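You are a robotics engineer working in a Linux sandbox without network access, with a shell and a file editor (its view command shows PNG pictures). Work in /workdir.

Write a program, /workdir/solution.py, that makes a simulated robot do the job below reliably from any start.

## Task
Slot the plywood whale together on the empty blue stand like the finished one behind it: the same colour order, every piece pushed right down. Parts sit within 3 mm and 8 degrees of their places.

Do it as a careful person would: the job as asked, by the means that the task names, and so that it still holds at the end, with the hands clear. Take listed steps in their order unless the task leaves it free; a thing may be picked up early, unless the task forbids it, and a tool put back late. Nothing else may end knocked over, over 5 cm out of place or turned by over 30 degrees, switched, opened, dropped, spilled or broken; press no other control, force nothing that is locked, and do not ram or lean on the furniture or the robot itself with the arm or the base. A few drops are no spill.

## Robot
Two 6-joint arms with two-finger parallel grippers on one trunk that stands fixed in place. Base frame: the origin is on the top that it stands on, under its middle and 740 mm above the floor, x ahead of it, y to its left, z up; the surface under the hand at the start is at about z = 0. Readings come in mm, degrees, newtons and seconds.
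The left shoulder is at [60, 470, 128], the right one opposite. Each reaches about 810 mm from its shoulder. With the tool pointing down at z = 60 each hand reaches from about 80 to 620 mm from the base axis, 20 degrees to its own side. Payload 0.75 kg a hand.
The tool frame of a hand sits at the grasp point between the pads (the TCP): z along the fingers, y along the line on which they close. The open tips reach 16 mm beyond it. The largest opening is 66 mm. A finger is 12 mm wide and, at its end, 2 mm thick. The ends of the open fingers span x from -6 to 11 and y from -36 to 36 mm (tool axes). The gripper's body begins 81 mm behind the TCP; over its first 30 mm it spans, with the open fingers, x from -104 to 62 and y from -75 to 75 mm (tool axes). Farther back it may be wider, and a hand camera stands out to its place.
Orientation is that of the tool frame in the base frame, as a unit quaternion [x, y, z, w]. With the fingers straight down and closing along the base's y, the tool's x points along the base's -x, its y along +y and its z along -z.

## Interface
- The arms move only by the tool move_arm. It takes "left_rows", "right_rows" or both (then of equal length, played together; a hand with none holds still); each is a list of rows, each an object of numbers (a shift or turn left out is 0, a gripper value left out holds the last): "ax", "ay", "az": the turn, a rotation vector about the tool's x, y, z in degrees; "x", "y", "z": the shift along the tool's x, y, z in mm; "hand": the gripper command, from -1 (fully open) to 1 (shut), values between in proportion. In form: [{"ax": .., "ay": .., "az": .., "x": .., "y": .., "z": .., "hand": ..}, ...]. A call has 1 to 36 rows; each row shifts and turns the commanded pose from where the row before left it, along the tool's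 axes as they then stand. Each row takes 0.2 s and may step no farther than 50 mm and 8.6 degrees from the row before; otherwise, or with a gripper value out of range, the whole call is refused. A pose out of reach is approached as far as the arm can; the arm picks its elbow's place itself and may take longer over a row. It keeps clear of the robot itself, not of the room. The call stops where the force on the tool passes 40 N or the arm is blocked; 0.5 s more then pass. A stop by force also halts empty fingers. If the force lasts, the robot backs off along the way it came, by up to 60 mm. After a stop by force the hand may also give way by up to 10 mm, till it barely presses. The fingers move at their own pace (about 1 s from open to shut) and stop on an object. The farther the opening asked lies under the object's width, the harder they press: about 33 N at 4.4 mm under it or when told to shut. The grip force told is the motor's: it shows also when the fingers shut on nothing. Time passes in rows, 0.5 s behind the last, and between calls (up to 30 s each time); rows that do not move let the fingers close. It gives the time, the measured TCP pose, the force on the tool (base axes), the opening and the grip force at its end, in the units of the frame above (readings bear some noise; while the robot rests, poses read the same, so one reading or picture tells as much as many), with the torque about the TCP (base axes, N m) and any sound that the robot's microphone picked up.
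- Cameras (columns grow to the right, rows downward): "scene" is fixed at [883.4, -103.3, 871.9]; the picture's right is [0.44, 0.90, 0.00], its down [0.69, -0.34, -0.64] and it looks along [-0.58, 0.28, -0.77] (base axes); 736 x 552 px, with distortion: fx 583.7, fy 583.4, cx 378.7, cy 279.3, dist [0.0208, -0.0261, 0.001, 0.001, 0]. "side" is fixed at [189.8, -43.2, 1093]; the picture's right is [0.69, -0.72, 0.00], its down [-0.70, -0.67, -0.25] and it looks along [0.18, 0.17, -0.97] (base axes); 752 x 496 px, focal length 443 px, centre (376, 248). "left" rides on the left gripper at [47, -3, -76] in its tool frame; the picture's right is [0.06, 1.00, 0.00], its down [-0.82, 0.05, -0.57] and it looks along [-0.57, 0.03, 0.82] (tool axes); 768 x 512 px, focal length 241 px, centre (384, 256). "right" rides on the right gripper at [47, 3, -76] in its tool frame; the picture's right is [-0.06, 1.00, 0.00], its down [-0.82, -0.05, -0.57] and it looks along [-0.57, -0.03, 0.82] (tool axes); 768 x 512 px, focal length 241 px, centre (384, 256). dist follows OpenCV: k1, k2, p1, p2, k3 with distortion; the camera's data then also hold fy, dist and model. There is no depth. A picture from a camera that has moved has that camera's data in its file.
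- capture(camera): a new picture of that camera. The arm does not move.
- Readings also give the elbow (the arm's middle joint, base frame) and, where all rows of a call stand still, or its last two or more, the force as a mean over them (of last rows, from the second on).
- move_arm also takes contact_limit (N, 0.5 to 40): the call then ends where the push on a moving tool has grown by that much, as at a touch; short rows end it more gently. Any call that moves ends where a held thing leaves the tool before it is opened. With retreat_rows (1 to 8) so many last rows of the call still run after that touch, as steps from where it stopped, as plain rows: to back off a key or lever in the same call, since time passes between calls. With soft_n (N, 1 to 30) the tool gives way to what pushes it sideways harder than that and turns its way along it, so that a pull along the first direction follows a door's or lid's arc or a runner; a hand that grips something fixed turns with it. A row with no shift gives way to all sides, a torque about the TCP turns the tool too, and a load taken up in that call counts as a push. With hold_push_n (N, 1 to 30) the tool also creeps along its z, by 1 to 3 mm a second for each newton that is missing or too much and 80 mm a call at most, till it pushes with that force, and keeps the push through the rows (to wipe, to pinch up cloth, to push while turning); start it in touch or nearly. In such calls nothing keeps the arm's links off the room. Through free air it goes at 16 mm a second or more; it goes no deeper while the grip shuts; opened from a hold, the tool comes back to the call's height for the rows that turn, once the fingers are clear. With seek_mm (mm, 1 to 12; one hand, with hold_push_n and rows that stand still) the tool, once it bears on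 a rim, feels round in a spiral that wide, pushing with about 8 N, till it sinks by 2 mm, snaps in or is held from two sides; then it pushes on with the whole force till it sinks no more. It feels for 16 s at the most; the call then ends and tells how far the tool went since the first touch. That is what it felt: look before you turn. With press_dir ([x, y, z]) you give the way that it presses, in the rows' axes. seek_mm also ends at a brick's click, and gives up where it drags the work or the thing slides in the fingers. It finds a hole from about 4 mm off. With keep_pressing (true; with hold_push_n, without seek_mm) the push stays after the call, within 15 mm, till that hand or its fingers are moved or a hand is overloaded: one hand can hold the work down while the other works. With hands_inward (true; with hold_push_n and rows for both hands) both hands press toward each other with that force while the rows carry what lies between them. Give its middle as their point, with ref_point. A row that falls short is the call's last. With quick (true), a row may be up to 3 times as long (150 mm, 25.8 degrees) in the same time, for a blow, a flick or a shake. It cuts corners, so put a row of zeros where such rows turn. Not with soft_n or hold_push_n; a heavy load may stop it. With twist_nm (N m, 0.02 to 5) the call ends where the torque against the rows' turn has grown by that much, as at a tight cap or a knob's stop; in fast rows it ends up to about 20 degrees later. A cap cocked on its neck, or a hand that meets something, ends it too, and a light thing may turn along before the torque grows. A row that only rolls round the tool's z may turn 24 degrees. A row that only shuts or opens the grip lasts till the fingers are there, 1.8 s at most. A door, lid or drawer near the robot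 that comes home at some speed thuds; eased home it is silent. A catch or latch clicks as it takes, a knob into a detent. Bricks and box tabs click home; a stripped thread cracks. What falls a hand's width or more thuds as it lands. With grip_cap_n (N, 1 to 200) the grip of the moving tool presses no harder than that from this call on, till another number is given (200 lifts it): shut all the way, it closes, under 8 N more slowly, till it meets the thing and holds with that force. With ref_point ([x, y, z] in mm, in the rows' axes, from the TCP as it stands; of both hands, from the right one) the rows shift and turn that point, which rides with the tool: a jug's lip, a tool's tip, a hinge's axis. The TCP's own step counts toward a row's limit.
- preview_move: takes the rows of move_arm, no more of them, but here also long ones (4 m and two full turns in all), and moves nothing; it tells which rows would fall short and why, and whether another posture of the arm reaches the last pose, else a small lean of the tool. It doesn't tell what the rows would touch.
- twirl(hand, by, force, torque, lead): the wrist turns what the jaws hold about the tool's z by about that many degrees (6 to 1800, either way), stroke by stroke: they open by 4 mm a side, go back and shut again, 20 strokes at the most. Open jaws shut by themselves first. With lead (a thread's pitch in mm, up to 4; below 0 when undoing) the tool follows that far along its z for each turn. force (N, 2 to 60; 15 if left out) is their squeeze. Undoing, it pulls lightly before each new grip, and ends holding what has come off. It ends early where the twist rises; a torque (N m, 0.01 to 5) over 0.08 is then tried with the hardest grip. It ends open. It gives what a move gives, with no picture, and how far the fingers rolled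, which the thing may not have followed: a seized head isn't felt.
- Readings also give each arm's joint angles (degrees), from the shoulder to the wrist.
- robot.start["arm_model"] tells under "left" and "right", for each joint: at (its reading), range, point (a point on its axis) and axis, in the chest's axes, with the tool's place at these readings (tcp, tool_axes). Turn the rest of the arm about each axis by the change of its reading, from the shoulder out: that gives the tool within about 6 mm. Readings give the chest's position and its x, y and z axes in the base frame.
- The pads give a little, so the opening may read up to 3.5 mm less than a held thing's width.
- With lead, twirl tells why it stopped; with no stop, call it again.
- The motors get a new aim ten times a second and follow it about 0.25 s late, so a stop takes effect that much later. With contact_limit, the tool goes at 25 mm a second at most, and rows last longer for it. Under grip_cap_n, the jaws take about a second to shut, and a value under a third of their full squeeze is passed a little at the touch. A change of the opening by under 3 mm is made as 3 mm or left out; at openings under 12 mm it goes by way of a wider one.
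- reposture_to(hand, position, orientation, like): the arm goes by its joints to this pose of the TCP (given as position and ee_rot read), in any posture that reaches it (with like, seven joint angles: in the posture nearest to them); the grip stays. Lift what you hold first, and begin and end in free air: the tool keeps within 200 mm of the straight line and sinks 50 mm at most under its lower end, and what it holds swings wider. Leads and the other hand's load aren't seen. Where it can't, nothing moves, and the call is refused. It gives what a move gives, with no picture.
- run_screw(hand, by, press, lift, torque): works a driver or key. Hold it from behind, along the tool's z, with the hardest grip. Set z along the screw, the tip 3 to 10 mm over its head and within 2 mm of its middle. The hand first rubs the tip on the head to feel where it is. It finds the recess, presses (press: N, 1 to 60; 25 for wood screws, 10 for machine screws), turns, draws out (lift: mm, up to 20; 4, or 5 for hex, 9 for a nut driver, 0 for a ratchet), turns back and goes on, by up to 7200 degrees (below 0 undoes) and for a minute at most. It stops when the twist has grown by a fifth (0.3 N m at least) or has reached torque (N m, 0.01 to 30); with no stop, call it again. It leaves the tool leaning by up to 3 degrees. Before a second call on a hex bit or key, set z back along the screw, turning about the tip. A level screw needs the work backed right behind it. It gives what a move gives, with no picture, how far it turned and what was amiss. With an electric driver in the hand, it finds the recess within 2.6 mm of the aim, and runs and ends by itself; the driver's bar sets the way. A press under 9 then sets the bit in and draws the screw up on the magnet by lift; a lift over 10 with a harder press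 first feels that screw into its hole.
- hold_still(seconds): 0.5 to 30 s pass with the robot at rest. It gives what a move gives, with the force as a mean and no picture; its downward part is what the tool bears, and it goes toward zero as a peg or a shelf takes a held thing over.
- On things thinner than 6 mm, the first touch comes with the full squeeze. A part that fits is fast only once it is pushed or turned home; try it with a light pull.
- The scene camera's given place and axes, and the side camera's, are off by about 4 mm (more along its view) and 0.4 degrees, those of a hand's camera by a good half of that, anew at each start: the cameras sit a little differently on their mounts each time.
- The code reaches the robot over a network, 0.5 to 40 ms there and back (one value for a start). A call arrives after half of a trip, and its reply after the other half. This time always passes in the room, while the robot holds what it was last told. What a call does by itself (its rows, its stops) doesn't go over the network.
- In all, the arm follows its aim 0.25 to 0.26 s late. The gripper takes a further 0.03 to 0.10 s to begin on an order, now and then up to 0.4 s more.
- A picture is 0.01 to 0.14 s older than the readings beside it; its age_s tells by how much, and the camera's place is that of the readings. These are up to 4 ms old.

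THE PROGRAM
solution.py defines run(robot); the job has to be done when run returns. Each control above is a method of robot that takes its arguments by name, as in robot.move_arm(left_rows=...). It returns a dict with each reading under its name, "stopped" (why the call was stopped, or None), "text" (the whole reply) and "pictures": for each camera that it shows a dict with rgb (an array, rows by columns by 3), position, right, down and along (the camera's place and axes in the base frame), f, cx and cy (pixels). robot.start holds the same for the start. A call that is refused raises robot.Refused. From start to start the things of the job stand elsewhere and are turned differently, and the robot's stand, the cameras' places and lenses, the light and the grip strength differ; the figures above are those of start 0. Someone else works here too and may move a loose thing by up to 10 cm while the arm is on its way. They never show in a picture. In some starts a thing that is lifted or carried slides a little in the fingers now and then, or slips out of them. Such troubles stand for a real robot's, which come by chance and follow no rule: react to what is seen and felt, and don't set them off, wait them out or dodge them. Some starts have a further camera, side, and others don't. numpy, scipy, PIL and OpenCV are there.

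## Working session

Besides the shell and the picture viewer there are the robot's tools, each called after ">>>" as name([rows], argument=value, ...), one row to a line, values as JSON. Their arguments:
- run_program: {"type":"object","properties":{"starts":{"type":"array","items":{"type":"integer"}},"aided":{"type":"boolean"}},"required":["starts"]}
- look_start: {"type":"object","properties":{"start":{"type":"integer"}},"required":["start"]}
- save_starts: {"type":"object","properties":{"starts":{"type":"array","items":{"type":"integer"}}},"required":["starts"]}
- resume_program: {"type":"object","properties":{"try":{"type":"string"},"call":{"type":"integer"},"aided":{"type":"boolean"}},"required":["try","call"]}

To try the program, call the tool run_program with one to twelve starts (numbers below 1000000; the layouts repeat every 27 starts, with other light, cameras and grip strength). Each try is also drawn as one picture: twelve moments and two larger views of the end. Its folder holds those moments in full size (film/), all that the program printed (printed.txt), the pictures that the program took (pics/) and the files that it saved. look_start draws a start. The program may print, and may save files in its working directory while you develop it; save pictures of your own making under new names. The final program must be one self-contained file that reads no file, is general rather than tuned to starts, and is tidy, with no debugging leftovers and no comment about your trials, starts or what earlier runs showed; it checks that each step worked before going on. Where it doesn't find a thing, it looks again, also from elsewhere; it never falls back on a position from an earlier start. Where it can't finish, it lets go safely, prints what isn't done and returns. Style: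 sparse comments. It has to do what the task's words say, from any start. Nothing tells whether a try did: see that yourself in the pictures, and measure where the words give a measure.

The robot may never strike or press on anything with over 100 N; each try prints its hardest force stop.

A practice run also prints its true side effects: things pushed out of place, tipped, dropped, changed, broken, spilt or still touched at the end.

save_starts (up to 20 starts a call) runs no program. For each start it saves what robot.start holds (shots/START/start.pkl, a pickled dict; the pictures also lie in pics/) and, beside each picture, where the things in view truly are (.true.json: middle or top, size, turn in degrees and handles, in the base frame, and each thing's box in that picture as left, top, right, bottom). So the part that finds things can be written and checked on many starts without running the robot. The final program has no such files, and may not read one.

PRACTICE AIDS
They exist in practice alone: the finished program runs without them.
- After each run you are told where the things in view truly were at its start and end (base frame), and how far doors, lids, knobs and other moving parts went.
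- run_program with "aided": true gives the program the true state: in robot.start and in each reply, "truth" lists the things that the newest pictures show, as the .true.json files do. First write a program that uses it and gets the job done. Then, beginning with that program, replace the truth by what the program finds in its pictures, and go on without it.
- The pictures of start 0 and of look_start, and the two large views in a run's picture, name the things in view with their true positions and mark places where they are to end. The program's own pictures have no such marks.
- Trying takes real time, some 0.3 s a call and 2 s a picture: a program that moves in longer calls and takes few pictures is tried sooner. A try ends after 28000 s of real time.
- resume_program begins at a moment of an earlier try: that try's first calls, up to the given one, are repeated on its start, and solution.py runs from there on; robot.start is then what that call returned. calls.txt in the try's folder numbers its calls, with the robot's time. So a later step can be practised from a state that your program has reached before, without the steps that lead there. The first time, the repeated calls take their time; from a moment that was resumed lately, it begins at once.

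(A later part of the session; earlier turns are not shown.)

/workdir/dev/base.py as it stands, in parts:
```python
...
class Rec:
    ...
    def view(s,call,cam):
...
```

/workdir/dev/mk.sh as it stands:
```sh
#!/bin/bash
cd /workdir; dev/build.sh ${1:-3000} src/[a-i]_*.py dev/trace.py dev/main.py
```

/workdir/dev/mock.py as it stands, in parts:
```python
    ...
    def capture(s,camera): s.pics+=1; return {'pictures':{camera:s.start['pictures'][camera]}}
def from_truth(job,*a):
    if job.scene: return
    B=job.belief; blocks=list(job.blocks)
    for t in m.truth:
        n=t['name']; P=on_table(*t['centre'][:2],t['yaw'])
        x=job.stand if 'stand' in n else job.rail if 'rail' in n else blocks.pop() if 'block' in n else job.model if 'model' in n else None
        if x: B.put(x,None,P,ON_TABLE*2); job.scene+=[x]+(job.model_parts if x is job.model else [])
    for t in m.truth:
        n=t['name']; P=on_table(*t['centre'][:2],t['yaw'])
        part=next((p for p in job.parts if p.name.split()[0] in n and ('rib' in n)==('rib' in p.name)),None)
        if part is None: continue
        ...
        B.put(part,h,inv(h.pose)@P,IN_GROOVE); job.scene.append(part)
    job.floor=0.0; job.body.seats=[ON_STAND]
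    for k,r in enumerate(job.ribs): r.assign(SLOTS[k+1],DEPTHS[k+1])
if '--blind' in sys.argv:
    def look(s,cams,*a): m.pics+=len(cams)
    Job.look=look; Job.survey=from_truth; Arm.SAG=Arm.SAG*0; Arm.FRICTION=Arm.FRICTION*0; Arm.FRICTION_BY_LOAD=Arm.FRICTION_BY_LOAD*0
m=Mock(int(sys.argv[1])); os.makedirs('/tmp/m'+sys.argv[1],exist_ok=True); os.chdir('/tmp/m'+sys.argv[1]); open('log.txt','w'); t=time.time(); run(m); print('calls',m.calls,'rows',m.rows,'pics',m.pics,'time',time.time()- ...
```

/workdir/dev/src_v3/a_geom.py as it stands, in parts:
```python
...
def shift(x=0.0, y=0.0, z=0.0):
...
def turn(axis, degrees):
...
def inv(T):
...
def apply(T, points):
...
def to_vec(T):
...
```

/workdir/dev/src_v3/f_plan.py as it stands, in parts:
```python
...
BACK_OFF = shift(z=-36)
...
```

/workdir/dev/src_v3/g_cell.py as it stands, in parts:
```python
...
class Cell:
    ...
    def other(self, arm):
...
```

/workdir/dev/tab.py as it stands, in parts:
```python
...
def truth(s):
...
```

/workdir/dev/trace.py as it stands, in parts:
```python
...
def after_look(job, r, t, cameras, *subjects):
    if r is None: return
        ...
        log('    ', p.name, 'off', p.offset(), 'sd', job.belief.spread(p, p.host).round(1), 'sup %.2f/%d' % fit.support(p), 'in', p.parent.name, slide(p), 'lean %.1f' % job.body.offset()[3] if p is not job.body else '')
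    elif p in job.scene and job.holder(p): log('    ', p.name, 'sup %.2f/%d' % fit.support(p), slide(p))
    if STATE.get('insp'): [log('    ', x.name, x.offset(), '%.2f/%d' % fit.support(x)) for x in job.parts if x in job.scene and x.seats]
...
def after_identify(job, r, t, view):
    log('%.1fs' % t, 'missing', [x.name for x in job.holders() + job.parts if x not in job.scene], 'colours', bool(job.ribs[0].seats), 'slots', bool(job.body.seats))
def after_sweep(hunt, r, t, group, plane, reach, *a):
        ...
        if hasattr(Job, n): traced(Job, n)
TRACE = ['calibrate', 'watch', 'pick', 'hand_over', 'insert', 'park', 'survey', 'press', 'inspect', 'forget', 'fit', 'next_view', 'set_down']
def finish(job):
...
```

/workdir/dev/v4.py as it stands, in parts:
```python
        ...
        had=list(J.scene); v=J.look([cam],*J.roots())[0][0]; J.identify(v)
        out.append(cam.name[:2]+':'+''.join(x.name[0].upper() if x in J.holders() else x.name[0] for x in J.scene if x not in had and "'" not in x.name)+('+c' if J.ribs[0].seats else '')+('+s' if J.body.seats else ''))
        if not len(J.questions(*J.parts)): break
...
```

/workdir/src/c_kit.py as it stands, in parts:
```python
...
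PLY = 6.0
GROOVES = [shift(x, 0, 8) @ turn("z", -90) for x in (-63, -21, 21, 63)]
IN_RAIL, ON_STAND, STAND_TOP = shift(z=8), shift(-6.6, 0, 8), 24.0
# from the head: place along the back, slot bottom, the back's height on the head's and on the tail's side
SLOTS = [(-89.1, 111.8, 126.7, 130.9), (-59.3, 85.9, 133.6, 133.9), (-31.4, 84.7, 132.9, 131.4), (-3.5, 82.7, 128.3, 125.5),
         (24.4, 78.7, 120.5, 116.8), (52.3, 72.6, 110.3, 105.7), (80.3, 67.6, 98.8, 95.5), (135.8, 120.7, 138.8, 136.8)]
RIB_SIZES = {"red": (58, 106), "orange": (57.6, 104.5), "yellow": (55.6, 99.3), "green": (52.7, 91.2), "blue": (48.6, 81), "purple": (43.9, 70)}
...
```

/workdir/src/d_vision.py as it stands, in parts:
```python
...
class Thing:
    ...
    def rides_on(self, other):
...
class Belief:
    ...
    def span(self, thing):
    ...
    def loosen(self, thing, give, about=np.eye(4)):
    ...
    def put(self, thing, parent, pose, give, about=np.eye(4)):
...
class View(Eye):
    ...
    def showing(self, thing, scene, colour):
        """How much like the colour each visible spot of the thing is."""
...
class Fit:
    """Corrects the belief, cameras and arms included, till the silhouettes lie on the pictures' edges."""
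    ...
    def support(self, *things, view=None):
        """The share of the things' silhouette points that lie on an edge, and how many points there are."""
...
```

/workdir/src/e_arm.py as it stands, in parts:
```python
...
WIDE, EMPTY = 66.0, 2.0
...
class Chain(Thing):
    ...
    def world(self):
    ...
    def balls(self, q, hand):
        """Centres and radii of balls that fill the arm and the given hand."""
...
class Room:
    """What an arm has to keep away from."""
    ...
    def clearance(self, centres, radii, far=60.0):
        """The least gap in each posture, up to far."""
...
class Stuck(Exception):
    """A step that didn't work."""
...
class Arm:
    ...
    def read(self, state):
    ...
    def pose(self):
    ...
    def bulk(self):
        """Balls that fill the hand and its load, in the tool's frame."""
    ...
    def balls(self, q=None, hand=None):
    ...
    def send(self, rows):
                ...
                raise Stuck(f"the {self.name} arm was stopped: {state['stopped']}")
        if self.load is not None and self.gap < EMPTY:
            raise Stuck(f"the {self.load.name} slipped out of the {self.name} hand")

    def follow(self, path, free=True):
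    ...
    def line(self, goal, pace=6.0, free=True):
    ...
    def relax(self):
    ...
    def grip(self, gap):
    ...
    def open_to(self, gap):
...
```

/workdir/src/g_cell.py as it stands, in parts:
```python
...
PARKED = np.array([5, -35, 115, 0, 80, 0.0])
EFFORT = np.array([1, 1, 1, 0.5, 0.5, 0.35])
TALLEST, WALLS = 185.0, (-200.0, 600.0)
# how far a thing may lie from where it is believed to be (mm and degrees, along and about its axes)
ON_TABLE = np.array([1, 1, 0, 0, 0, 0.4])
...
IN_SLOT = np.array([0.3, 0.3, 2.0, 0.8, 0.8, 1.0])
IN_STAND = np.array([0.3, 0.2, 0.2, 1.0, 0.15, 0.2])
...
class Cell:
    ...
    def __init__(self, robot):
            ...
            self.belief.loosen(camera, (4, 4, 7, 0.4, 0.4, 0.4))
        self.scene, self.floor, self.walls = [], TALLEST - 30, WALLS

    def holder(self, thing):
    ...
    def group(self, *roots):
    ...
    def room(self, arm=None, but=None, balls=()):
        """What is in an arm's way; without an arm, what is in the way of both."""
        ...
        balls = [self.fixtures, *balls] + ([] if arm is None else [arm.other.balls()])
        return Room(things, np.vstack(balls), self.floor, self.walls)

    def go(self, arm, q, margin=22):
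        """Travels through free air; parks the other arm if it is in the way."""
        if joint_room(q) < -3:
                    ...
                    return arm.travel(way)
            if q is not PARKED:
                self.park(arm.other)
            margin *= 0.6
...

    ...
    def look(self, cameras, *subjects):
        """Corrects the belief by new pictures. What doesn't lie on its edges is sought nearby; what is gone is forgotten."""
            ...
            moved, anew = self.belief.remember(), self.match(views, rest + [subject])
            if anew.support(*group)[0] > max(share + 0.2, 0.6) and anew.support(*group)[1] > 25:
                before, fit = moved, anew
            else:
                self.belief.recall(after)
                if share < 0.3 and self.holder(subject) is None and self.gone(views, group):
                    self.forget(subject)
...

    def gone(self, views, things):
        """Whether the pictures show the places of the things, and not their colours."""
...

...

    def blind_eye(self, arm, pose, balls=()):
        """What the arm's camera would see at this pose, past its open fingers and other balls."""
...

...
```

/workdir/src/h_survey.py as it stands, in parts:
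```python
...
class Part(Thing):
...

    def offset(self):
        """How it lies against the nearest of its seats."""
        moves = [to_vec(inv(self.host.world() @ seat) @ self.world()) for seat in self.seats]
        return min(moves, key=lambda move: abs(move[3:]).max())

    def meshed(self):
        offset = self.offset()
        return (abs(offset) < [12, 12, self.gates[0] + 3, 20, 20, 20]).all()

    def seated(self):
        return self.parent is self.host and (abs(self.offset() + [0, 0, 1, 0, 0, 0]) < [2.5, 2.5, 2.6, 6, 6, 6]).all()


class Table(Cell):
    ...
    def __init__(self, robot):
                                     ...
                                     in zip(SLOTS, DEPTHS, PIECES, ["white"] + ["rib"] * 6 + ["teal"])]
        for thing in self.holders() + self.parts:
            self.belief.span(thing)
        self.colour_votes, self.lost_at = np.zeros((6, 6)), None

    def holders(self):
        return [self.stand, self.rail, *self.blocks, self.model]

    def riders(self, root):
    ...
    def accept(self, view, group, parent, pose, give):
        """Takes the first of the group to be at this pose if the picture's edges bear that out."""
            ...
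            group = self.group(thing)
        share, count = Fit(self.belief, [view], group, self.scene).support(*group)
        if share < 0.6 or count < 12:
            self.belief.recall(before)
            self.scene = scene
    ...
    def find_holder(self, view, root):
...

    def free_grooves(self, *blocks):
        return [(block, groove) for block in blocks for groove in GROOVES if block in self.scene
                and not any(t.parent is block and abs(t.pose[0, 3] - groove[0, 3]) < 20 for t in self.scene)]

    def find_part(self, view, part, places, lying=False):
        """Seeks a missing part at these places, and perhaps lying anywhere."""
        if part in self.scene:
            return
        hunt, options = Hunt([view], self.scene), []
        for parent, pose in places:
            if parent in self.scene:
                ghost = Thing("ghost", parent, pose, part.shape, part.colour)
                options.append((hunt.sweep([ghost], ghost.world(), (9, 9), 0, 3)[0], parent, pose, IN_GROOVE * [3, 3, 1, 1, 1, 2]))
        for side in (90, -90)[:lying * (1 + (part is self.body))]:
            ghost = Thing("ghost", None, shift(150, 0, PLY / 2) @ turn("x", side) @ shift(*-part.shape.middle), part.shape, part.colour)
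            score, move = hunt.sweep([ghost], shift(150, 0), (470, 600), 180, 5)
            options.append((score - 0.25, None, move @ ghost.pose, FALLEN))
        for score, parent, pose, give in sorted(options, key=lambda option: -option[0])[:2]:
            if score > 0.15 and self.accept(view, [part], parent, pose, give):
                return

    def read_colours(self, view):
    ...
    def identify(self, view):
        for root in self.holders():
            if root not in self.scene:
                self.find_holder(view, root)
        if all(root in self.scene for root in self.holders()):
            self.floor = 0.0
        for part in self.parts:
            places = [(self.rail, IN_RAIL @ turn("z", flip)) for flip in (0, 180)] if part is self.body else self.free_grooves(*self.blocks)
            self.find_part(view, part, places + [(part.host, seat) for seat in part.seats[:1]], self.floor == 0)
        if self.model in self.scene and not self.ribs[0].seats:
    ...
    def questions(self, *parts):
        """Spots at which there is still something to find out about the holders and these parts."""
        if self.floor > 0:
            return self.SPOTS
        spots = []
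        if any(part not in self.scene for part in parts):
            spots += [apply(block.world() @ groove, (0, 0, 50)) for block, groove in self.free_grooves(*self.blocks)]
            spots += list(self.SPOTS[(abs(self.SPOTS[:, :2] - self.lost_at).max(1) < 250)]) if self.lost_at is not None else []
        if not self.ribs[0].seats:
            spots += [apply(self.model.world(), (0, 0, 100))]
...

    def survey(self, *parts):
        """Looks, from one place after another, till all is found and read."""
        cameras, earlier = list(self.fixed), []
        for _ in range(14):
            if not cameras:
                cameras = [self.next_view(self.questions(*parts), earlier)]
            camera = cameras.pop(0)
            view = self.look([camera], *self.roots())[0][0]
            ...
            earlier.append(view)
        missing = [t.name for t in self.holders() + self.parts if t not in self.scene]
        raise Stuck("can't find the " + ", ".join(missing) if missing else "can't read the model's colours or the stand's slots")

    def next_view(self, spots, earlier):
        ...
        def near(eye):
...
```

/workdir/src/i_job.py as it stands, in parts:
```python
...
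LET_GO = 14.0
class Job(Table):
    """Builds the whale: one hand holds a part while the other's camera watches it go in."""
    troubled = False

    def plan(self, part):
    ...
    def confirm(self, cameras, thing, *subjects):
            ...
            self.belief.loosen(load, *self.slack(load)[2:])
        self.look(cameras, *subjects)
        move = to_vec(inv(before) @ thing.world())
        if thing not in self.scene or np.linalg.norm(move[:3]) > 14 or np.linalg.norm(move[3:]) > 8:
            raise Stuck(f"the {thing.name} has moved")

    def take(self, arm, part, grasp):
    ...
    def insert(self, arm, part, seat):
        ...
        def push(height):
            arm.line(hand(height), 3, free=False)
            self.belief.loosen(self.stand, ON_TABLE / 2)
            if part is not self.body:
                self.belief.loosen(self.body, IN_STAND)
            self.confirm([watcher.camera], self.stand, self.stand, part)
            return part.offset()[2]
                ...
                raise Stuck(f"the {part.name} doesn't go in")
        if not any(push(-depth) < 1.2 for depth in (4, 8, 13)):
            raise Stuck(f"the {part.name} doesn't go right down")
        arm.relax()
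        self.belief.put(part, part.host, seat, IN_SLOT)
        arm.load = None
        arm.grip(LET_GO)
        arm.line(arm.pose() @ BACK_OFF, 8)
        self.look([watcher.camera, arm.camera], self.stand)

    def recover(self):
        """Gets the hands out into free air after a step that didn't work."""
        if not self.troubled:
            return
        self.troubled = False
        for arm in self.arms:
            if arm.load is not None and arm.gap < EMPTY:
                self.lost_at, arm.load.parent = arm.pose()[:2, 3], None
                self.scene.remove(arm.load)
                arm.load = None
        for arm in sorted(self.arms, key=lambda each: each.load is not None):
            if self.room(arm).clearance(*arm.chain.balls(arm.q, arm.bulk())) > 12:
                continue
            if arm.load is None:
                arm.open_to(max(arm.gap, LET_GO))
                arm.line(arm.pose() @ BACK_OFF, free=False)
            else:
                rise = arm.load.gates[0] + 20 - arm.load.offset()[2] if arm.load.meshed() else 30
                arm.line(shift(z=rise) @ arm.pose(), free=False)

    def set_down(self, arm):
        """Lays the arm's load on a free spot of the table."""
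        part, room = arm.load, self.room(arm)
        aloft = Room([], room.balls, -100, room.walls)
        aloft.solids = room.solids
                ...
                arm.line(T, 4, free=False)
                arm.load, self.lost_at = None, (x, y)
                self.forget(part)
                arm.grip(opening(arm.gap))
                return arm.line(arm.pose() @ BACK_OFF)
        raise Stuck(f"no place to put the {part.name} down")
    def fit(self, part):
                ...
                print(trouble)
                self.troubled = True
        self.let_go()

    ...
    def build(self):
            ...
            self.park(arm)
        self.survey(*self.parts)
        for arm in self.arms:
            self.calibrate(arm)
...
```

View /workdir/dev/a.png

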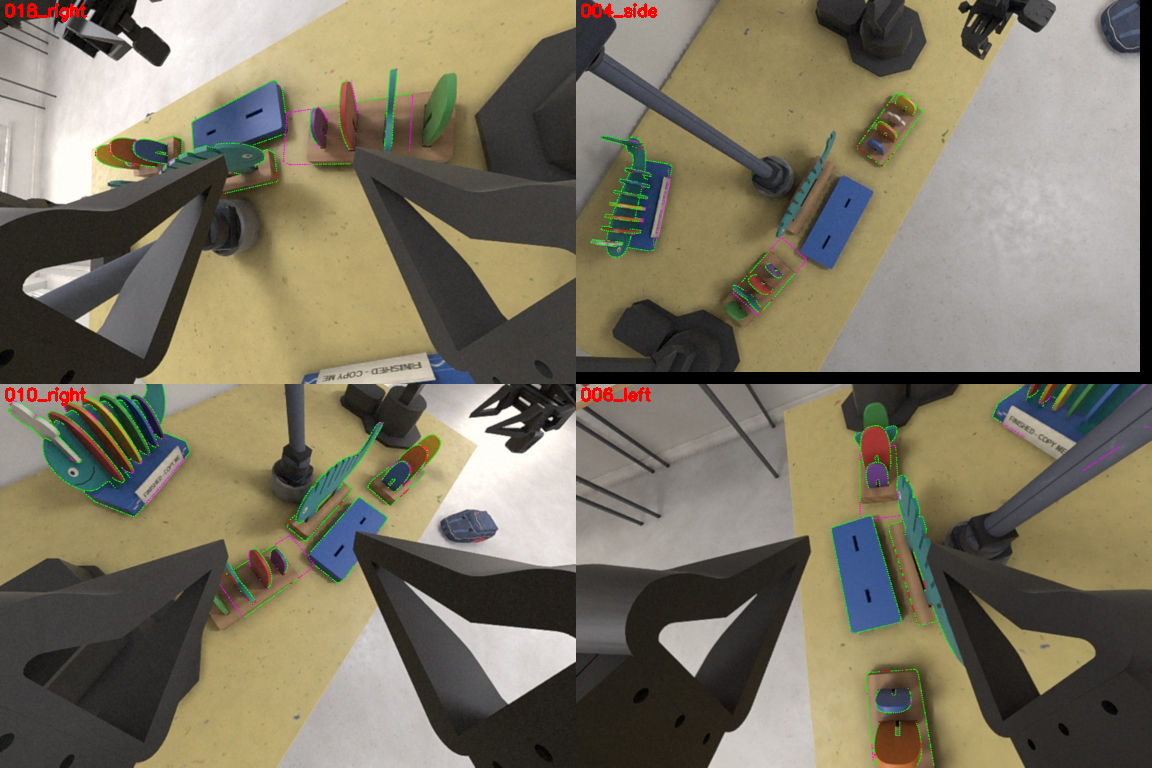

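```bash
cd /workdir; cp -r src dev/src_v4; python3 - <<'E'
import re
def sub(f,a,b,n=1):
    t=open(f).read(); assert t.count(a)>=1,(f,a); open(f,'w').write(t.replace(a,b) if n==0 else t.replace(a,b,n))
k='src/c_kit.py'
sub(k,'GROOVES = [shift(x, 0, 8) @ turn("z", -90) for x in (-63, -21, 21, 63)]\n','GROOVE_PITCH, LAST_GROOVE, ACROSS_BLOCK = 42.0, 63.0, shift(z=8) @ turn("z", -90)\n')
sub(k,'(135.8, 120.7,','(135.8, 121.4,')

a='src/e_arm.py'
sub(a,'''        if self.load is not None and self.gap < EMPTY:
            raise Stuck(f"the {self.load.name} slipped out of the {self.name} hand")
''','''        for arm in (self, self.other):
            if arm.load is not None and arm.gap < EMPTY:
                raise Stuck(f"the {arm.load.name} slipped out of the {arm.name} hand")
''')

g='src/g_cell.py'
sub(g,'''        self.scene, self.floor, self.walls = [], TALLEST - 30, WALLS
''','''        self.holders, self.scene, self.walls, self.lost_at = [], [], WALLS, None

    def missing(self, things):
        return [t for t in things if t not in self.scene]
''')
sub(g,'''        return Room(things, np.vstack(balls), self.floor, self.walls)''','''        return Room(things, np.vstack(balls), UNKNOWN_HEIGHT if self.missing(self.holders) else 0.0, self.walls)''')
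sub(g,'TALLEST, WALLS = 185.0,','UNKNOWN_HEIGHT, WALLS = 155.0,')
sub(g,'''parks the other arm if it is in the way.''','''parks the other arm if it is empty and in the way.''')
sub(g,'''            if q is not PARKED:
''','''            if q is not PARKED and arm.other.load is None:
''')
sub(g,'''            if anew.support(*group)[0] > max(share + 0.2, 0.6) and anew.support(*group)[1] > 25:
''','''            if anew.support(*group)[0] > (max(share + 0.2, 0.55) if elsewhere else max(share + 0.1, 0.5)) and anew.support(*group)[1] > 25:
''')
sub(g,'''                if share < 0.3 and self.holder(subject) is None and self.gone(views, group):''','''                if share < 0.3 and self.holder(subject) is None and self.gone(views, subject):''')
t=open(g).read(); i=t.index('    def gone('); j=t.index('    def blind_eye')
t=t[:i]+'''    def gone(self, views, thing):
        """Whether the pictures show the bare table in the thing's place."""
        bare = np.concatenate([view.showing(thing, self.scene, "table") for view in views])
        return len(bare) > 12 and bare.mean() > 0.5

    def forget(self, thing):
        self.scene, self.lost_at = [t for t in self.scene if not t.rides_on(thing)], thing.world()[:2, 3]

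'''+t[j:]
open(g,'w').write(t)

h='src/h_survey.py'
sub(h,'''    def seated(self):''','''    def caught(self):
        """Whether it is deep enough in its slot to stand by itself."""
        return self.meshed() and self.offset()[2] < self.gates[-1] - 8

    def seated(self):''')
sub(h,'''        for thing in self.holders() + self.parts:
            self.belief.span(thing)
        self.colour_votes, self.lost_at = np.zeros((6, 6)), None

    def holders(self):
        return [self.stand, self.rail, *self.blocks, self.model]
''','''        self.holders, self.colour_votes = [self.stand, self.rail, *self.blocks, self.model], np.zeros((6, 6))
        for thing in self.holders + self.parts:
            self.belief.span(thing)
''')
t=open(h).read(); i=t.index('    def free_grooves('); j=t.index('    def find_part')
t=t[:i]+'''    def free_grooves(self, *blocks):
        """Places for a piece; also just beyond a block's end, as the block may be placed a groove off."""
        places = []
        for block in (block for block in blocks if block in self.scene):
            taken = np.array([t.pose[0, 3] for t in self.scene if t.parent is block])
            places += [(block, shift(x) @ ACROSS_BLOCK) for x in GROOVE_PITCH * np.arange(-2.5, 3)
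                       if (abs(abs(taken - x) / GROOVE_PITCH - 2) < 1.5).all()]
        return places

    def centre(self, block):
        """Moves a block under its pieces."""
        pieces = [t for t in self.scene if t.parent is block]
        x = max((piece.pose[0, 3] for piece in pieces), key=abs)
        over = GROOVE_PITCH * round((x - np.clip(x, -LAST_GROOVE, LAST_GROOVE)) / GROOVE_PITCH)
        block.pose = block.pose @ shift(over)
        for piece in pieces:
            piece.pose = shift(-over) @ piece.pose

'''+t[j:]
open(h,'w').write(t)
sub(h,'''            if score > 0.15 and self.accept(view, [part], parent, pose, give):
                return
''','''            if score > 0.15 and self.accept(view, [part], parent, pose, give):
                return self.centre(parent) if parent in self.blocks else None
''')
sub(h,'''        for root in self.holders():
            if root not in self.scene:
                self.find_holder(view, root)
        if all(root in self.scene for root in self.holders()):
            self.floor = 0.0
''','''        for root in self.missing(self.holders):
            self.find_holder(view, root)
''')
sub(h,'part.seats[:1]], self.floor == 0)','part.seats[:1]], not self.missing(self.holders))')
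sub(h,'''        if self.floor > 0:
            return self.SPOTS
        spots = []
        if any(part not in self.scene for part in parts):
            spots += [apply(block.world() @ groove, (0, 0, 50)) for block, groove in self.free_grooves(*self.blocks)]
            spots += list(self.SPOTS[(abs(self.SPOTS[:, :2] - self.lost_at).max(1) < 250)]) if self.lost_at is not None else []
''','''        near = self.SPOTS if self.lost_at is None else self.SPOTS[np.linalg.norm(self.SPOTS[:, :2] - self.lost_at, axis=1) < 220]
        if self.missing(self.holders):
            return near
        spots = []
        if self.missing(parts):
            spots += [apply(block.world() @ groove, (0, 0, 50)) for block, groove in self.free_grooves(*self.blocks)]
            spots += list(near[::1 if self.lost_at is not None else 11])
''')
sub(h,'''    def survey(self, *parts):
        """Looks, from one place after another, till all is found and read."""
        cameras, earlier = list(self.fixed), []
        for _ in range(14):
''','''    def survey(self, *parts, first=()):
        """Looks, from one place after another, till all is found and read."""
        cameras, earlier = [*first, *self.fixed], []
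        for _ in range(12):
''')
sub(h,'''        missing = [t.name for t in self.holders() + self.parts if t not in self.scene]
        raise Stuck("can't find the " + ", ".join(missing) if missing else "can't read the model's colours or the stand's slots")
''','''        missing, self.lost_at = ", ".join(t.name for t in self.missing(self.holders + self.parts)), None
        raise Stuck("can't find the " + missing if missing else "can't read the model's colours or the stand's slots")

    def find_kit(self):
        """If something stays missing, another thing may have been taken for it: then all is sought afresh."""
        first = []
        for _ in range(2):
            try:
                return self.survey(*self.parts, first=first)
            except Stuck as trouble:
                print(trouble)
                self.scene, first = [], [arm.camera for arm in self.arms]
        self.survey(*self.parts, first=first)
''')

j='src/i_job.py'
sub(j,'''    troubled = False
''','')
sub(j,'''        self.look(cameras, *subjects)
        move = to_vec(inv(before) @ thing.world())
        if thing not in self.scene or np.linalg.norm(move[:3]) > 14 or np.linalg.norm(move[3:]) > 8:
            raise Stuck(f"the {thing.name} has moved")
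''','''        share, count = self.look(cameras, *subjects)[1].support(*self.group(thing))
        move = to_vec(inv(before) @ thing.world())
        if thing not in self.scene or np.linalg.norm(move[:3]) > 14 or np.linalg.norm(move[3:]) > 8:
            raise Stuck(f"the {thing.name} has moved")
        if share < 0.3 and count > 25:
            if self.holder(thing) is None:
                self.forget(thing)
            raise Stuck(f"the {thing.name} isn't where it was")
''')
sub(j,'''            self.belief.loosen(self.stand, ON_TABLE / 2)
            if part is not self.body:
                self.belief.loosen(self.body, IN_STAND)
''','''            self.touched(part)
''')
sub(j,'''        if not any(push(-depth) < 1.2 for depth in (4, 8, 13)):
            raise Stuck(f"the {part.name} doesn't go right down")
        arm.relax()
        self.belief.put(part, part.host, seat, IN_SLOT)
        arm.load = None
        arm.grip(LET_GO)
        arm.line(arm.pose() @ BACK_OFF, 8)
        self.look([watcher.camera, arm.camera], self.stand)
''','''        if not any(push(-depth) < 1.2 for depth in (4, 8, 12)) and not part.caught():
            raise Stuck(f"the {part.name} doesn't go down")
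        self.leave_in_slot(arm)
        self.look([watcher.camera, arm.camera], self.stand)

    def touched(self, part):
        self.belief.loosen(self.stand, ON_TABLE * 0.7)
        if part is not self.body:
            self.belief.loosen(self.body, IN_STAND)

    def leave_in_slot(self, arm):
        part = arm.load
        arm.relax()
        self.belief.put(part, part.host, shift(z=max(part.offset()[2], 0)) @ part.nearest_seat(), IN_SLOT)
        self.touched(part)
        arm.load = None
        arm.grip(LET_GO)
        arm.line(arm.pose() @ BACK_OFF, 8)
''')
sub(h,'''    def offset(self):
        """How it lies against the nearest of its seats."""
        moves = [to_vec(inv(self.host.world() @ seat) @ self.world()) for seat in self.seats]
        return min(moves, key=lambda move: abs(move[3:]).max())

    def meshed(self):
        offset = self.offset()
        return (abs(offset) < [12, 12, self.gates[0] + 3, 20, 20, 20]).all()
''','''    def nearest_seat(self):
        return max(self.seats, key=lambda seat: (self.host.world() @ seat)[:3, 0] @ self.world()[:3, 0])

    def offset(self):
        return to_vec(inv(self.host.world() @ self.nearest_seat()) @ self.world())

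    def meshed(self):
        return len(self.seats) and (abs(self.offset()) < [12, 12, self.gates[0] + 3, 20, 20, 20]).all()
''')
t=open(j).read(); i=t.index('    def recover('); k=t.index('    def set_down')
t=t[:i]+'''    def recover(self):
        """Gets the hands out into free air after a step that didn't work."""
        loads = [(arm, arm.load) for arm in self.arms if arm.load is not None]
        for arm, _ in loads:
            arm.load = None
        for arm, part in loads:
            arm.grip(0)
            if arm.gap < EMPTY and part.parent is arm.hand:
                self.forget(part)
                part.parent = None
            arm.load = part if part.parent is arm.hand else None
        for arm in sorted(self.arms, key=lambda each: each.load is not None):
            if arm.load is not None and arm.load.caught():
                self.leave_in_slot(arm)
            elif self.room(arm).clearance(*arm.chain.balls(arm.q, arm.bulk())) > 12:
                continue
            elif arm.load is None:
                arm.open_to(max(arm.gap, LET_GO))
                arm.line(arm.pose() @ BACK_OFF, free=False)
            else:
                rise = arm.load.gates[0] + 20 - arm.load.offset()[2] if arm.load.meshed() else 30
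                arm.line(shift(z=rise) @ arm.pose(), free=False)

'''+t[k:]
open(j,'w').write(t)
sub(j,'''                arm.load, self.lost_at = None, (x, y)
                self.forget(part)
''','''                self.forget(part)
                arm.load = part.parent = None
''')
sub(j,'''        for _ in range(14):
            try:
                self.recover()
                if len''','''        worked = True
        for _ in range(14):
            try:
                if not worked:
                    self.recover()
                worked = True
                if len''')
sub(j,'''                self.troubled = True
''','''                worked = False
''')
sub(j,'''        self.survey(*self.parts)
''','''        self.find_kit()
''')
d='dev/trace.py'
sub(d,'job.holders()','job.holders',0)
sub(d,"    elif p in job.scene and job.holder(p):","    elif p in job.scene:")
sub(d,"'set_down']","'set_down', 'recover']")
for f in ('dev/v4.py',): sub(f,'J.holders()','J.holders',0)
sub('dev/mock.py','job.floor=0.0; ','')
E
grep -n "floor\|holders()\|GROOVES" src/*.py dev/trace.py dev/v4.py dev/v5.py | cut -c1-170; dev/mk.sh 4000; timeout 300 python3 dev/mock.py 0 --blind
```

```text
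src/e_arm.py:133:    def __init__(self, things, balls, floor, walls):
src/e_arm.py:135:        self.balls, self.floor, self.walls = balls, floor, walls
src/e_arm.py:141:        gap = np.minimum(np.min([points[:, 2] - self.floor, points[:, 0] - self.walls[0], self.walls[1] - points[:, 0]], axis=0) - radii, far)
dev/v5.py:11:    if not r or group[0] in s.holders(): print('    accept',group[0].name,p,'%.2f/%d'%sup,r)
1797 solution.py
1416:    """Builds the whale: one hand holds a part while the other's camera watches it go in."""
Traceback (most recent call last):
  File "<string>", line 1785, in run
  File "<string>", line 1684, in run
  File "<string>", line 1665, in build
  File "<string>", line 1365, in find_kit
  File "<string>", line 1730, in g
TypeError: from_truth() got an unexpected keyword argument 'first'

real 0 cpu 1 calls 2
calls 2 rows 46 pics 0 time 0.19043445587158203
```

```bash
cd /workdir; (timeout 550 python3 dev/v4.py $(seq 0 19) > /tmp/a.txt 2>&1 &  timeout 550 python3 dev/v4.py $(seq 20 39) > /tmp/b.txt 2>&1; wait); cat /tmp/a.txt /tmp/b.txt | cut -c1-150
```

```text
0 sc:SRbBoybsBrgpt si:+s le:+s ri:+s MISSING ['model'] [] 12s
1 sc:SRbBrgptBoyM+s si:bs+c+s MISSING [] [] 13s
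2 sc:RbBoybBrgpt si:Ss+s le:+s ri:+s MISSING ['model'] [] 10s
3 sc:SRbBoybsBrgptM+s si:+c+s MISSING [] [] 11s
4 sc:BoyMs+c si:SRbBrgptb+c+s MISSING [] [] 5s
5 sc:SRbBoybsBrgpt+s si:M+c+s MISSING [] [] 7s
6 sc:SRbBoybsBrgpt+s si:+s le:+s ri:+s MISSING ['model'] ['block 598'] 12s
7 sc:SRbBrgpt+s si:BoybsM+c+s MISSING [] [] 5s
8 sc:SRbBoybsBrptM+c+s si:g+c+s MISSING [] [] 14s
9 sc:SBoybsBrgptM+c+s si:Rb+c+s MISSING [] [] 7s
10 sc:SRbBrgptBoybMs+c si:+c+s MISSING [] [] 6s
11 sc:SRbBrgptBybo+s si:Ms+c+s MISSING [] [] 9s
12 sc:BoybsBrgptM+c si:SRb+c le:+c ri:+c+s MISSING [] [] 6s
13 sc:SBrgptBoybsM+c+s si:Rb+c+s MISSING [] [] 5s
14 sc:SRbBrgptBoybM+s si:s+c+s MISSING [] [] 11s
15 sc:SRbBoybsBrgptM+c+s MISSING [] [] 6s
16 sc:SBrgptBoybsM+c+s si:Rb+c+s MISSING [] [] 6s
17 sc:Boybs si:SRbBrgtM+c le:p+c ri:+c MISSING [] [] 10s
18 sc:SRbBrgtBoybsMp+c+s MISSING [] [] 5s
19 sc:SRbBoybsBrgpt+s si:+s le:+s ri:+s MISSING ['model'] [] 8s
20 sc:SRbBrgptBoybsM+s si:+c+s MISSING [] [] 13s
21 sc:SRbBoybsBrgptM+c+s MISSING [] [] 5s
22 sc:SRbBrgptBobsMy+c+s MISSING [] [] 7s
23 sc:SRbBrptBoybs+s si:Mg+s le:+s ri:+s MISSING [] [] 10s
24 sc:SBgtBoybr+s si:Mps+c+s le:+c+s ri:+c+s MISSING ['rail', 'body'] [] 19s
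25 sc:SRbBrgptBoybM+s si:s+c+s MISSING [] [] 15s
26 sc:RbBrgptBybo si:Ss+s le:M+s ri:+c+s MISSING [] [] 13s
27 sc:SRbBoybsBrgpt+s si:M+c+s MISSING [] [] 5s
28 sc:SRbBysMo+c si:Brptb+c+s le:+c+s ri:g+c+s MISSING [] [] 15s
29 sc:BrgptBoybsM+c si:SRb+c+s MISSING [] [] 7s
30 sc:SRbBoybsBrgpt+s si:M+c+s MISSING [] [] 7s
31 sc:SRbBrgptBoybs+s si:+s le:+s ri:+s MISSING ['model'] [] 9s
32 sc:SRbBoybsBrgt+s si:M+c+s le:p+c+s MISSING [] [] 5s
33 sc:SRbBrgptBobsM+s si:+c+s le:y+c+s MISSING [] ['block 592'] 9s
34 sc:SBoybsBrgpt si:RbM+c le:+c ri:Brgpt+c+s MISSING [] [] 14s
35 sc:SRbBoybBrgptM+s si:+s le:+s ri:+s MISSING ['spout'] [] 13s
36 sc:SBoybsBM+c+s si:Rb+c+s le:+c+s ri:+c+s MISSING ['red rib', 'green rib', 'purple rib', 'tail'] ['block 285'] 6s
37 sc:SRbBrgptBoybM+c si:s+c+s MISSING [] [] 2s
38 sc:SRbBrgptBboy+s si:Ms+c+s MISSING [] [] 3s
39 sc:SRbBgptBybros+s si:M+c+s MISSING [] [] 4s
```

```bash
cd /workdir; sed -i 's/def from_truth(job,\*a):/def from_truth(job,*a,**k):/' dev/mock.py; cat dev/tab.py | head -20; cat dev/v5.py; python3 - <<'E'
import sys; sys.path.insert(0,'dev'); import tab
for n in (6,33,36): print(n,{k:(list(map(round,t['centre'])),round(t['yaw'])) for k,t in tab.truth(n).items() if 'block' in k or 'rail' in k or 'stand' in k or 'model' in k})
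E
```

```text
import json,glob,pickle,numpy as np
def truth(s):
    T={}
    for f in sorted(glob.glob(f'shots/{s}/pics/*.true.json')):
        for t in json.load(open(f))['things']:
            k=t['name']
            if k=='grooved block': k+=str(t['centre'])
            T[k]=t
    return T
if __name__=='__main__':
  for s in range(40):
    T=truth(s); d=pickle.load(open(f'shots/{s}/start.pkl','rb'))
    print('---',s, list(d['pictures']), 'scene',d['pictures']['scene']['position'],d['pictures']['scene']['rgb'].shape,d['pictures']['scene']['f'],'L',d['left_position'],'R',d['right_position'],'sh',d['arm_model']['left']['point'][1],d['chest position'])
    if s<28:
      print('; '.join(f"{k.replace('whale ','').split('[')[0]} {int(t['centre'][0])},{int(t['centre'][1])}@{int(t['yaw'])}" for k,t in T.items()))
exec(open('dev/base.py').read())
class R:
    def capture(s,camera): return {'pictures':s.start['pictures']}
ims=[]
_a=Table.accept
def acc(s,view,group,parent,pose,give):
    st=dict(vars(group[0])); before=s.belief.remember(); s.belief.put(group[0],parent,pose,give); s.scene+=group
    f=Fit(s.belief,[view],group,s.scene); sup=f.support(*group); p=group[0].world()[:3,3].round()
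    s.belief.recall(before); vars(group[0]).update(st); s.scene=s.scene[:-len(group)]
    r=_a(s,view,group,parent,pose,give)
    if not r or group[0] in s.holders(): print('    accept',group[0].name,p,'%.2f/%d'%sup,r)
    return r
Table.accept=acc
_s=Hunt.sweep
def sw(s,group,plane,reach,*a):
    r=_s(s,group,plane,reach,*a)
    if reach[0]>100: print('  sweep',group[0].name,group[0].colour,'%.2f'%r[0],(r[1]@group[0].world())[:2,3].round())
    return r
Hunt.sweep=sw
for n in map(int,sys.argv[1:]):
    r=R(); r.start=pickle.load(open(f'shots/{n}/start.pkl','rb')); TR=tab.truth(n); J=Table(r); print('==',n,[(k[:7],np.round(t['centre'][:2]).astype(int).tolist()) for k,t in TR.items() if any(w in k for w in ('stand','rail','block','model'))])
    v=J.look([J.fixed[0]])[0][0]; J.identify(v)
    im=(np.clip(v.rgb,0,1)**.8*255).astype('uint8')[:,:,::-1].copy(); im[v.cover<4000]//=2
    for t in J.scene:
        for p in v.outline(t,J.scene)[1]: cv2.circle(im,(int(p[0]*16),int(p[1]*16)),8,(0,0,255),-1,cv2.LINE_AA,4)
    cv2.putText(im,str(n),(5,25),0,1,(0,0,255),2); ims.append(cv2.resize(im,(736,552)))
while len(ims)%2: ims.append(ims[0]*0)
cv2.imwrite('dev/a.png',np.vstack([np.hstack(ims[i:i+2]) for i in range(0,len(ims),2)]))
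6 {'blue whale stand': ([219, 80, 12], -94), 'grooved block[240.0, 404.0, 11.0]': ([240, 404, 11], 54), 'grooved rail': ([94, 157, 11], 92)}
33 {'blue whale stand': ([219, 80, 12], -94), 'grooved block[240.0, 404.0, 11.0]': ([240, 404, 11], 54)}
36 {'blue whale stand': ([317, -128, 12], -90), 'grooved block[331.0, 102.0, 11.0]': ([331, 102, 11], 55), 'grooved rail': ([129, -92, 11], 112), 'grooved block[218.0, -397.0, 11.0]': ([218, -397, 11], 114), 'finished whale model': ([-41, -218, 92], 107)}
```

```bash
cd /workdir; sed -i 's/s.holders()/s.holders/' dev/v5.py; timeout 300 python3 dev/v5.py 36 34 | cut -c1-150
```

```text
== 36 [('blue wh', [317, -128]), ('grooved', [331, 102]), ('grooved', [129, -92]), ('grooved', [218, -397]), ('finishe', [-41, -218])]
  sweep stand blue 0.92 [ 318. -126.]
    accept stand [ 316. -130.    0.] 1.00/150 True
  sweep rail wood 0.30 [129. -84.]
    accept rail [124. -82.   0.] 0.49/86 False
  sweep block wood 0.44 [332.  98.]
    accept block [333. 101.   0.] 0.78/131 True
  sweep block wood 0.41 [122. -91.]
    accept tail [ 125. -106.    8.] 0.00/16 False
    accept tail [ 141. -145.    8.] 0.00/0 False
    accept block [116. -87.   0.] 1.00/49 True
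  sweep model blue 0.41 [ -32. -231.]
    accept model [ -36. -230.    0.] 0.79/376 True
    accept tail [ 126. -107.    8.] 0.11/19 False
    accept tail [ 140. -146.    8.] 0.00/0 False
== 34 [('blue wh', [226, -68]), ('grooved', [296, -306]), ('grooved', [105, -101]), ('grooved', [80, 241]), ('finishe', [-72, -208])]
  sweep stand blue 0.68 [220. -70.]
    accept stand [223. -68.   0.] 0.91/141 True
  sweep rail wood 0.22 [  73. -112.]
  sweep block wood 0.51 [ 80. 238.]
    accept block [ 78. 238.   0.] 0.66/82 True
  sweep block wood 0.34 [ 297. -308.]
    accept block [ 294. -307.    0.] 0.72/148 True
  sweep model blue 0.32 [ -32. -238.]
    accept model [ -36. -227.    0.] 0.16/341 False
```

View /workdir/dev/a.png

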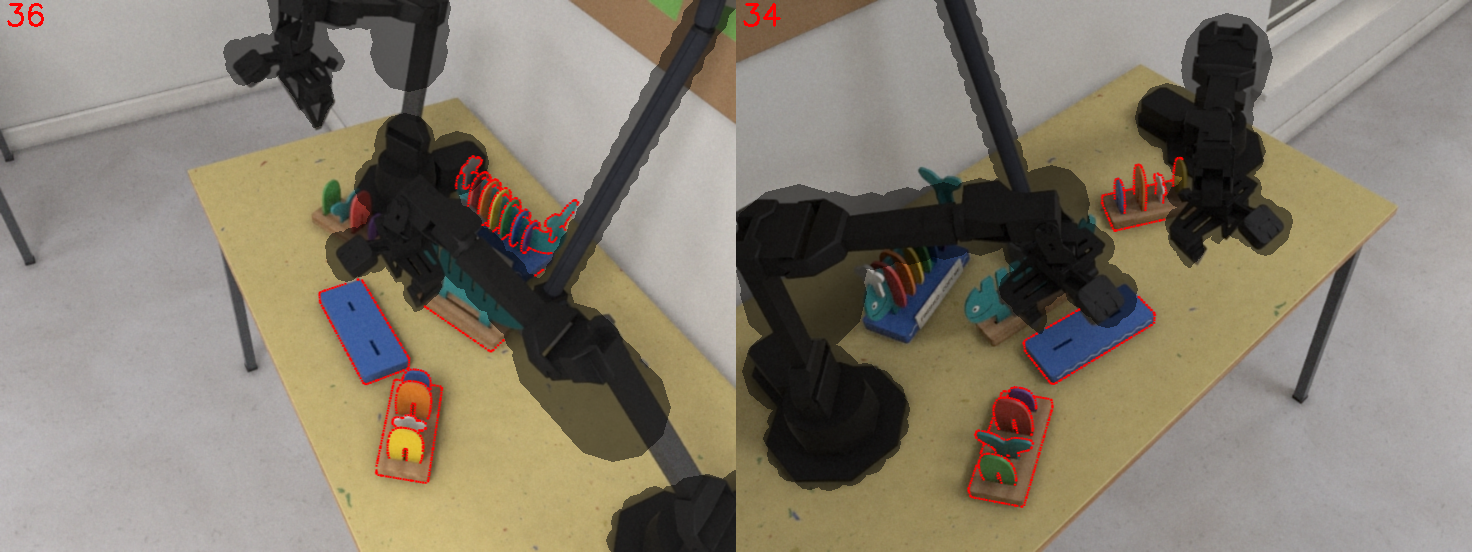

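```bash
cd /workdir; python3 - <<'E'
def sub(f,a,b,n=1):
    t=open(f).read(); assert t.count(a)>=1,(f,a); open(f,'w').write(t.replace(a,b) if n==0 else t.replace(a,b,n))
h='src/h_survey.py'
sub(h,'''        share, count = Fit(self.belief, [view], group, self.scene).support(*group)
        if share < 0.6 or count < 12:
''','''        share, count = Fit(self.belief, [view], group, self.scene).support(*group)
        if share < 0.6 or count < 12 or (group == [thing] and thing in self.blocks and self.missing(self.parts[1:])):
''')
E
timeout 200 python3 dev/v4.py 36 34 24 | cut -c1-150; dev/mk.sh 4000; for n in 0 11; do timeout 300 python3 dev/mock.py $n --blind | tail -3; done
```

```text
36 sc:SBoybsM+c+s si:RbBrgpt+c+s MISSING [] [] 3s
34 sc:SBoybsBrgpt si:RbM+c le:+c ri:Brgpt+c+s MISSING [] [] 5s
24 sc:SBgtBoybr+s si:Mps+c+s le:+c+s ri:+c+s MISSING ['rail', 'body'] [] 7s
1797 solution.py
1416:    """Builds the whale: one hand holds a part while the other's camera watches it go in."""

real 2 cpu 3 calls 13
calls 13 rows 305 pics 12 time 2.443084478378296

real 2 cpu 3 calls 13
calls 13 rows 301 pics 12 time 2.2669014930725098
```

```bash
cd /workdir; timeout 300 python3 dev/mock.py 0 --blind | tail -12
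```

```text
  File "<string>", line 1785, in run
  File "<string>", line 1684, in run
  File "<string>", line 1671, in build
  File "<string>", line 1730, in g
  File "<string>", line 1634, in fit
  File "<string>", line 1730, in g
  File "<string>", line 1507, in pick
  File "<string>", line 1476, in confirm
TypeError: 'NoneType' object is not subscriptable

real 3 cpu 3 calls 13
calls 13 rows 305 pics 12 time 2.571028709411621
```

```bash
cd /workdir; python3 - <<'E'
def sub(f,a,b,n=1):
    t=open(f).read(); assert t.count(a)>=1,(f,a); open(f,'w').write(t.replace(a,b) if n==0 else t.replace(a,b,n))
sub('dev/mock.py','    def look(s,cams,*a): m.pics+=len(cams)\n','''    class F:
        marks=[]; surprise=0
        def support(s,*a,**k): return 1.0,100
    def look(s,cams,*a): m.pics+=len(cams); return [],F()
''')
E
for n in 0 11; do timeout 300 python3 dev/mock.py $n --blind | tail -3; done
```

```text
The whale is finished.
real 17 cpu 20 calls 222
calls 222 rows 2576 pics 137 time 17.03986167907715
The whale is finished.
real 16 cpu 18 calls 222
calls 222 rows 2855 pics 135 time 16.072988986968994
```

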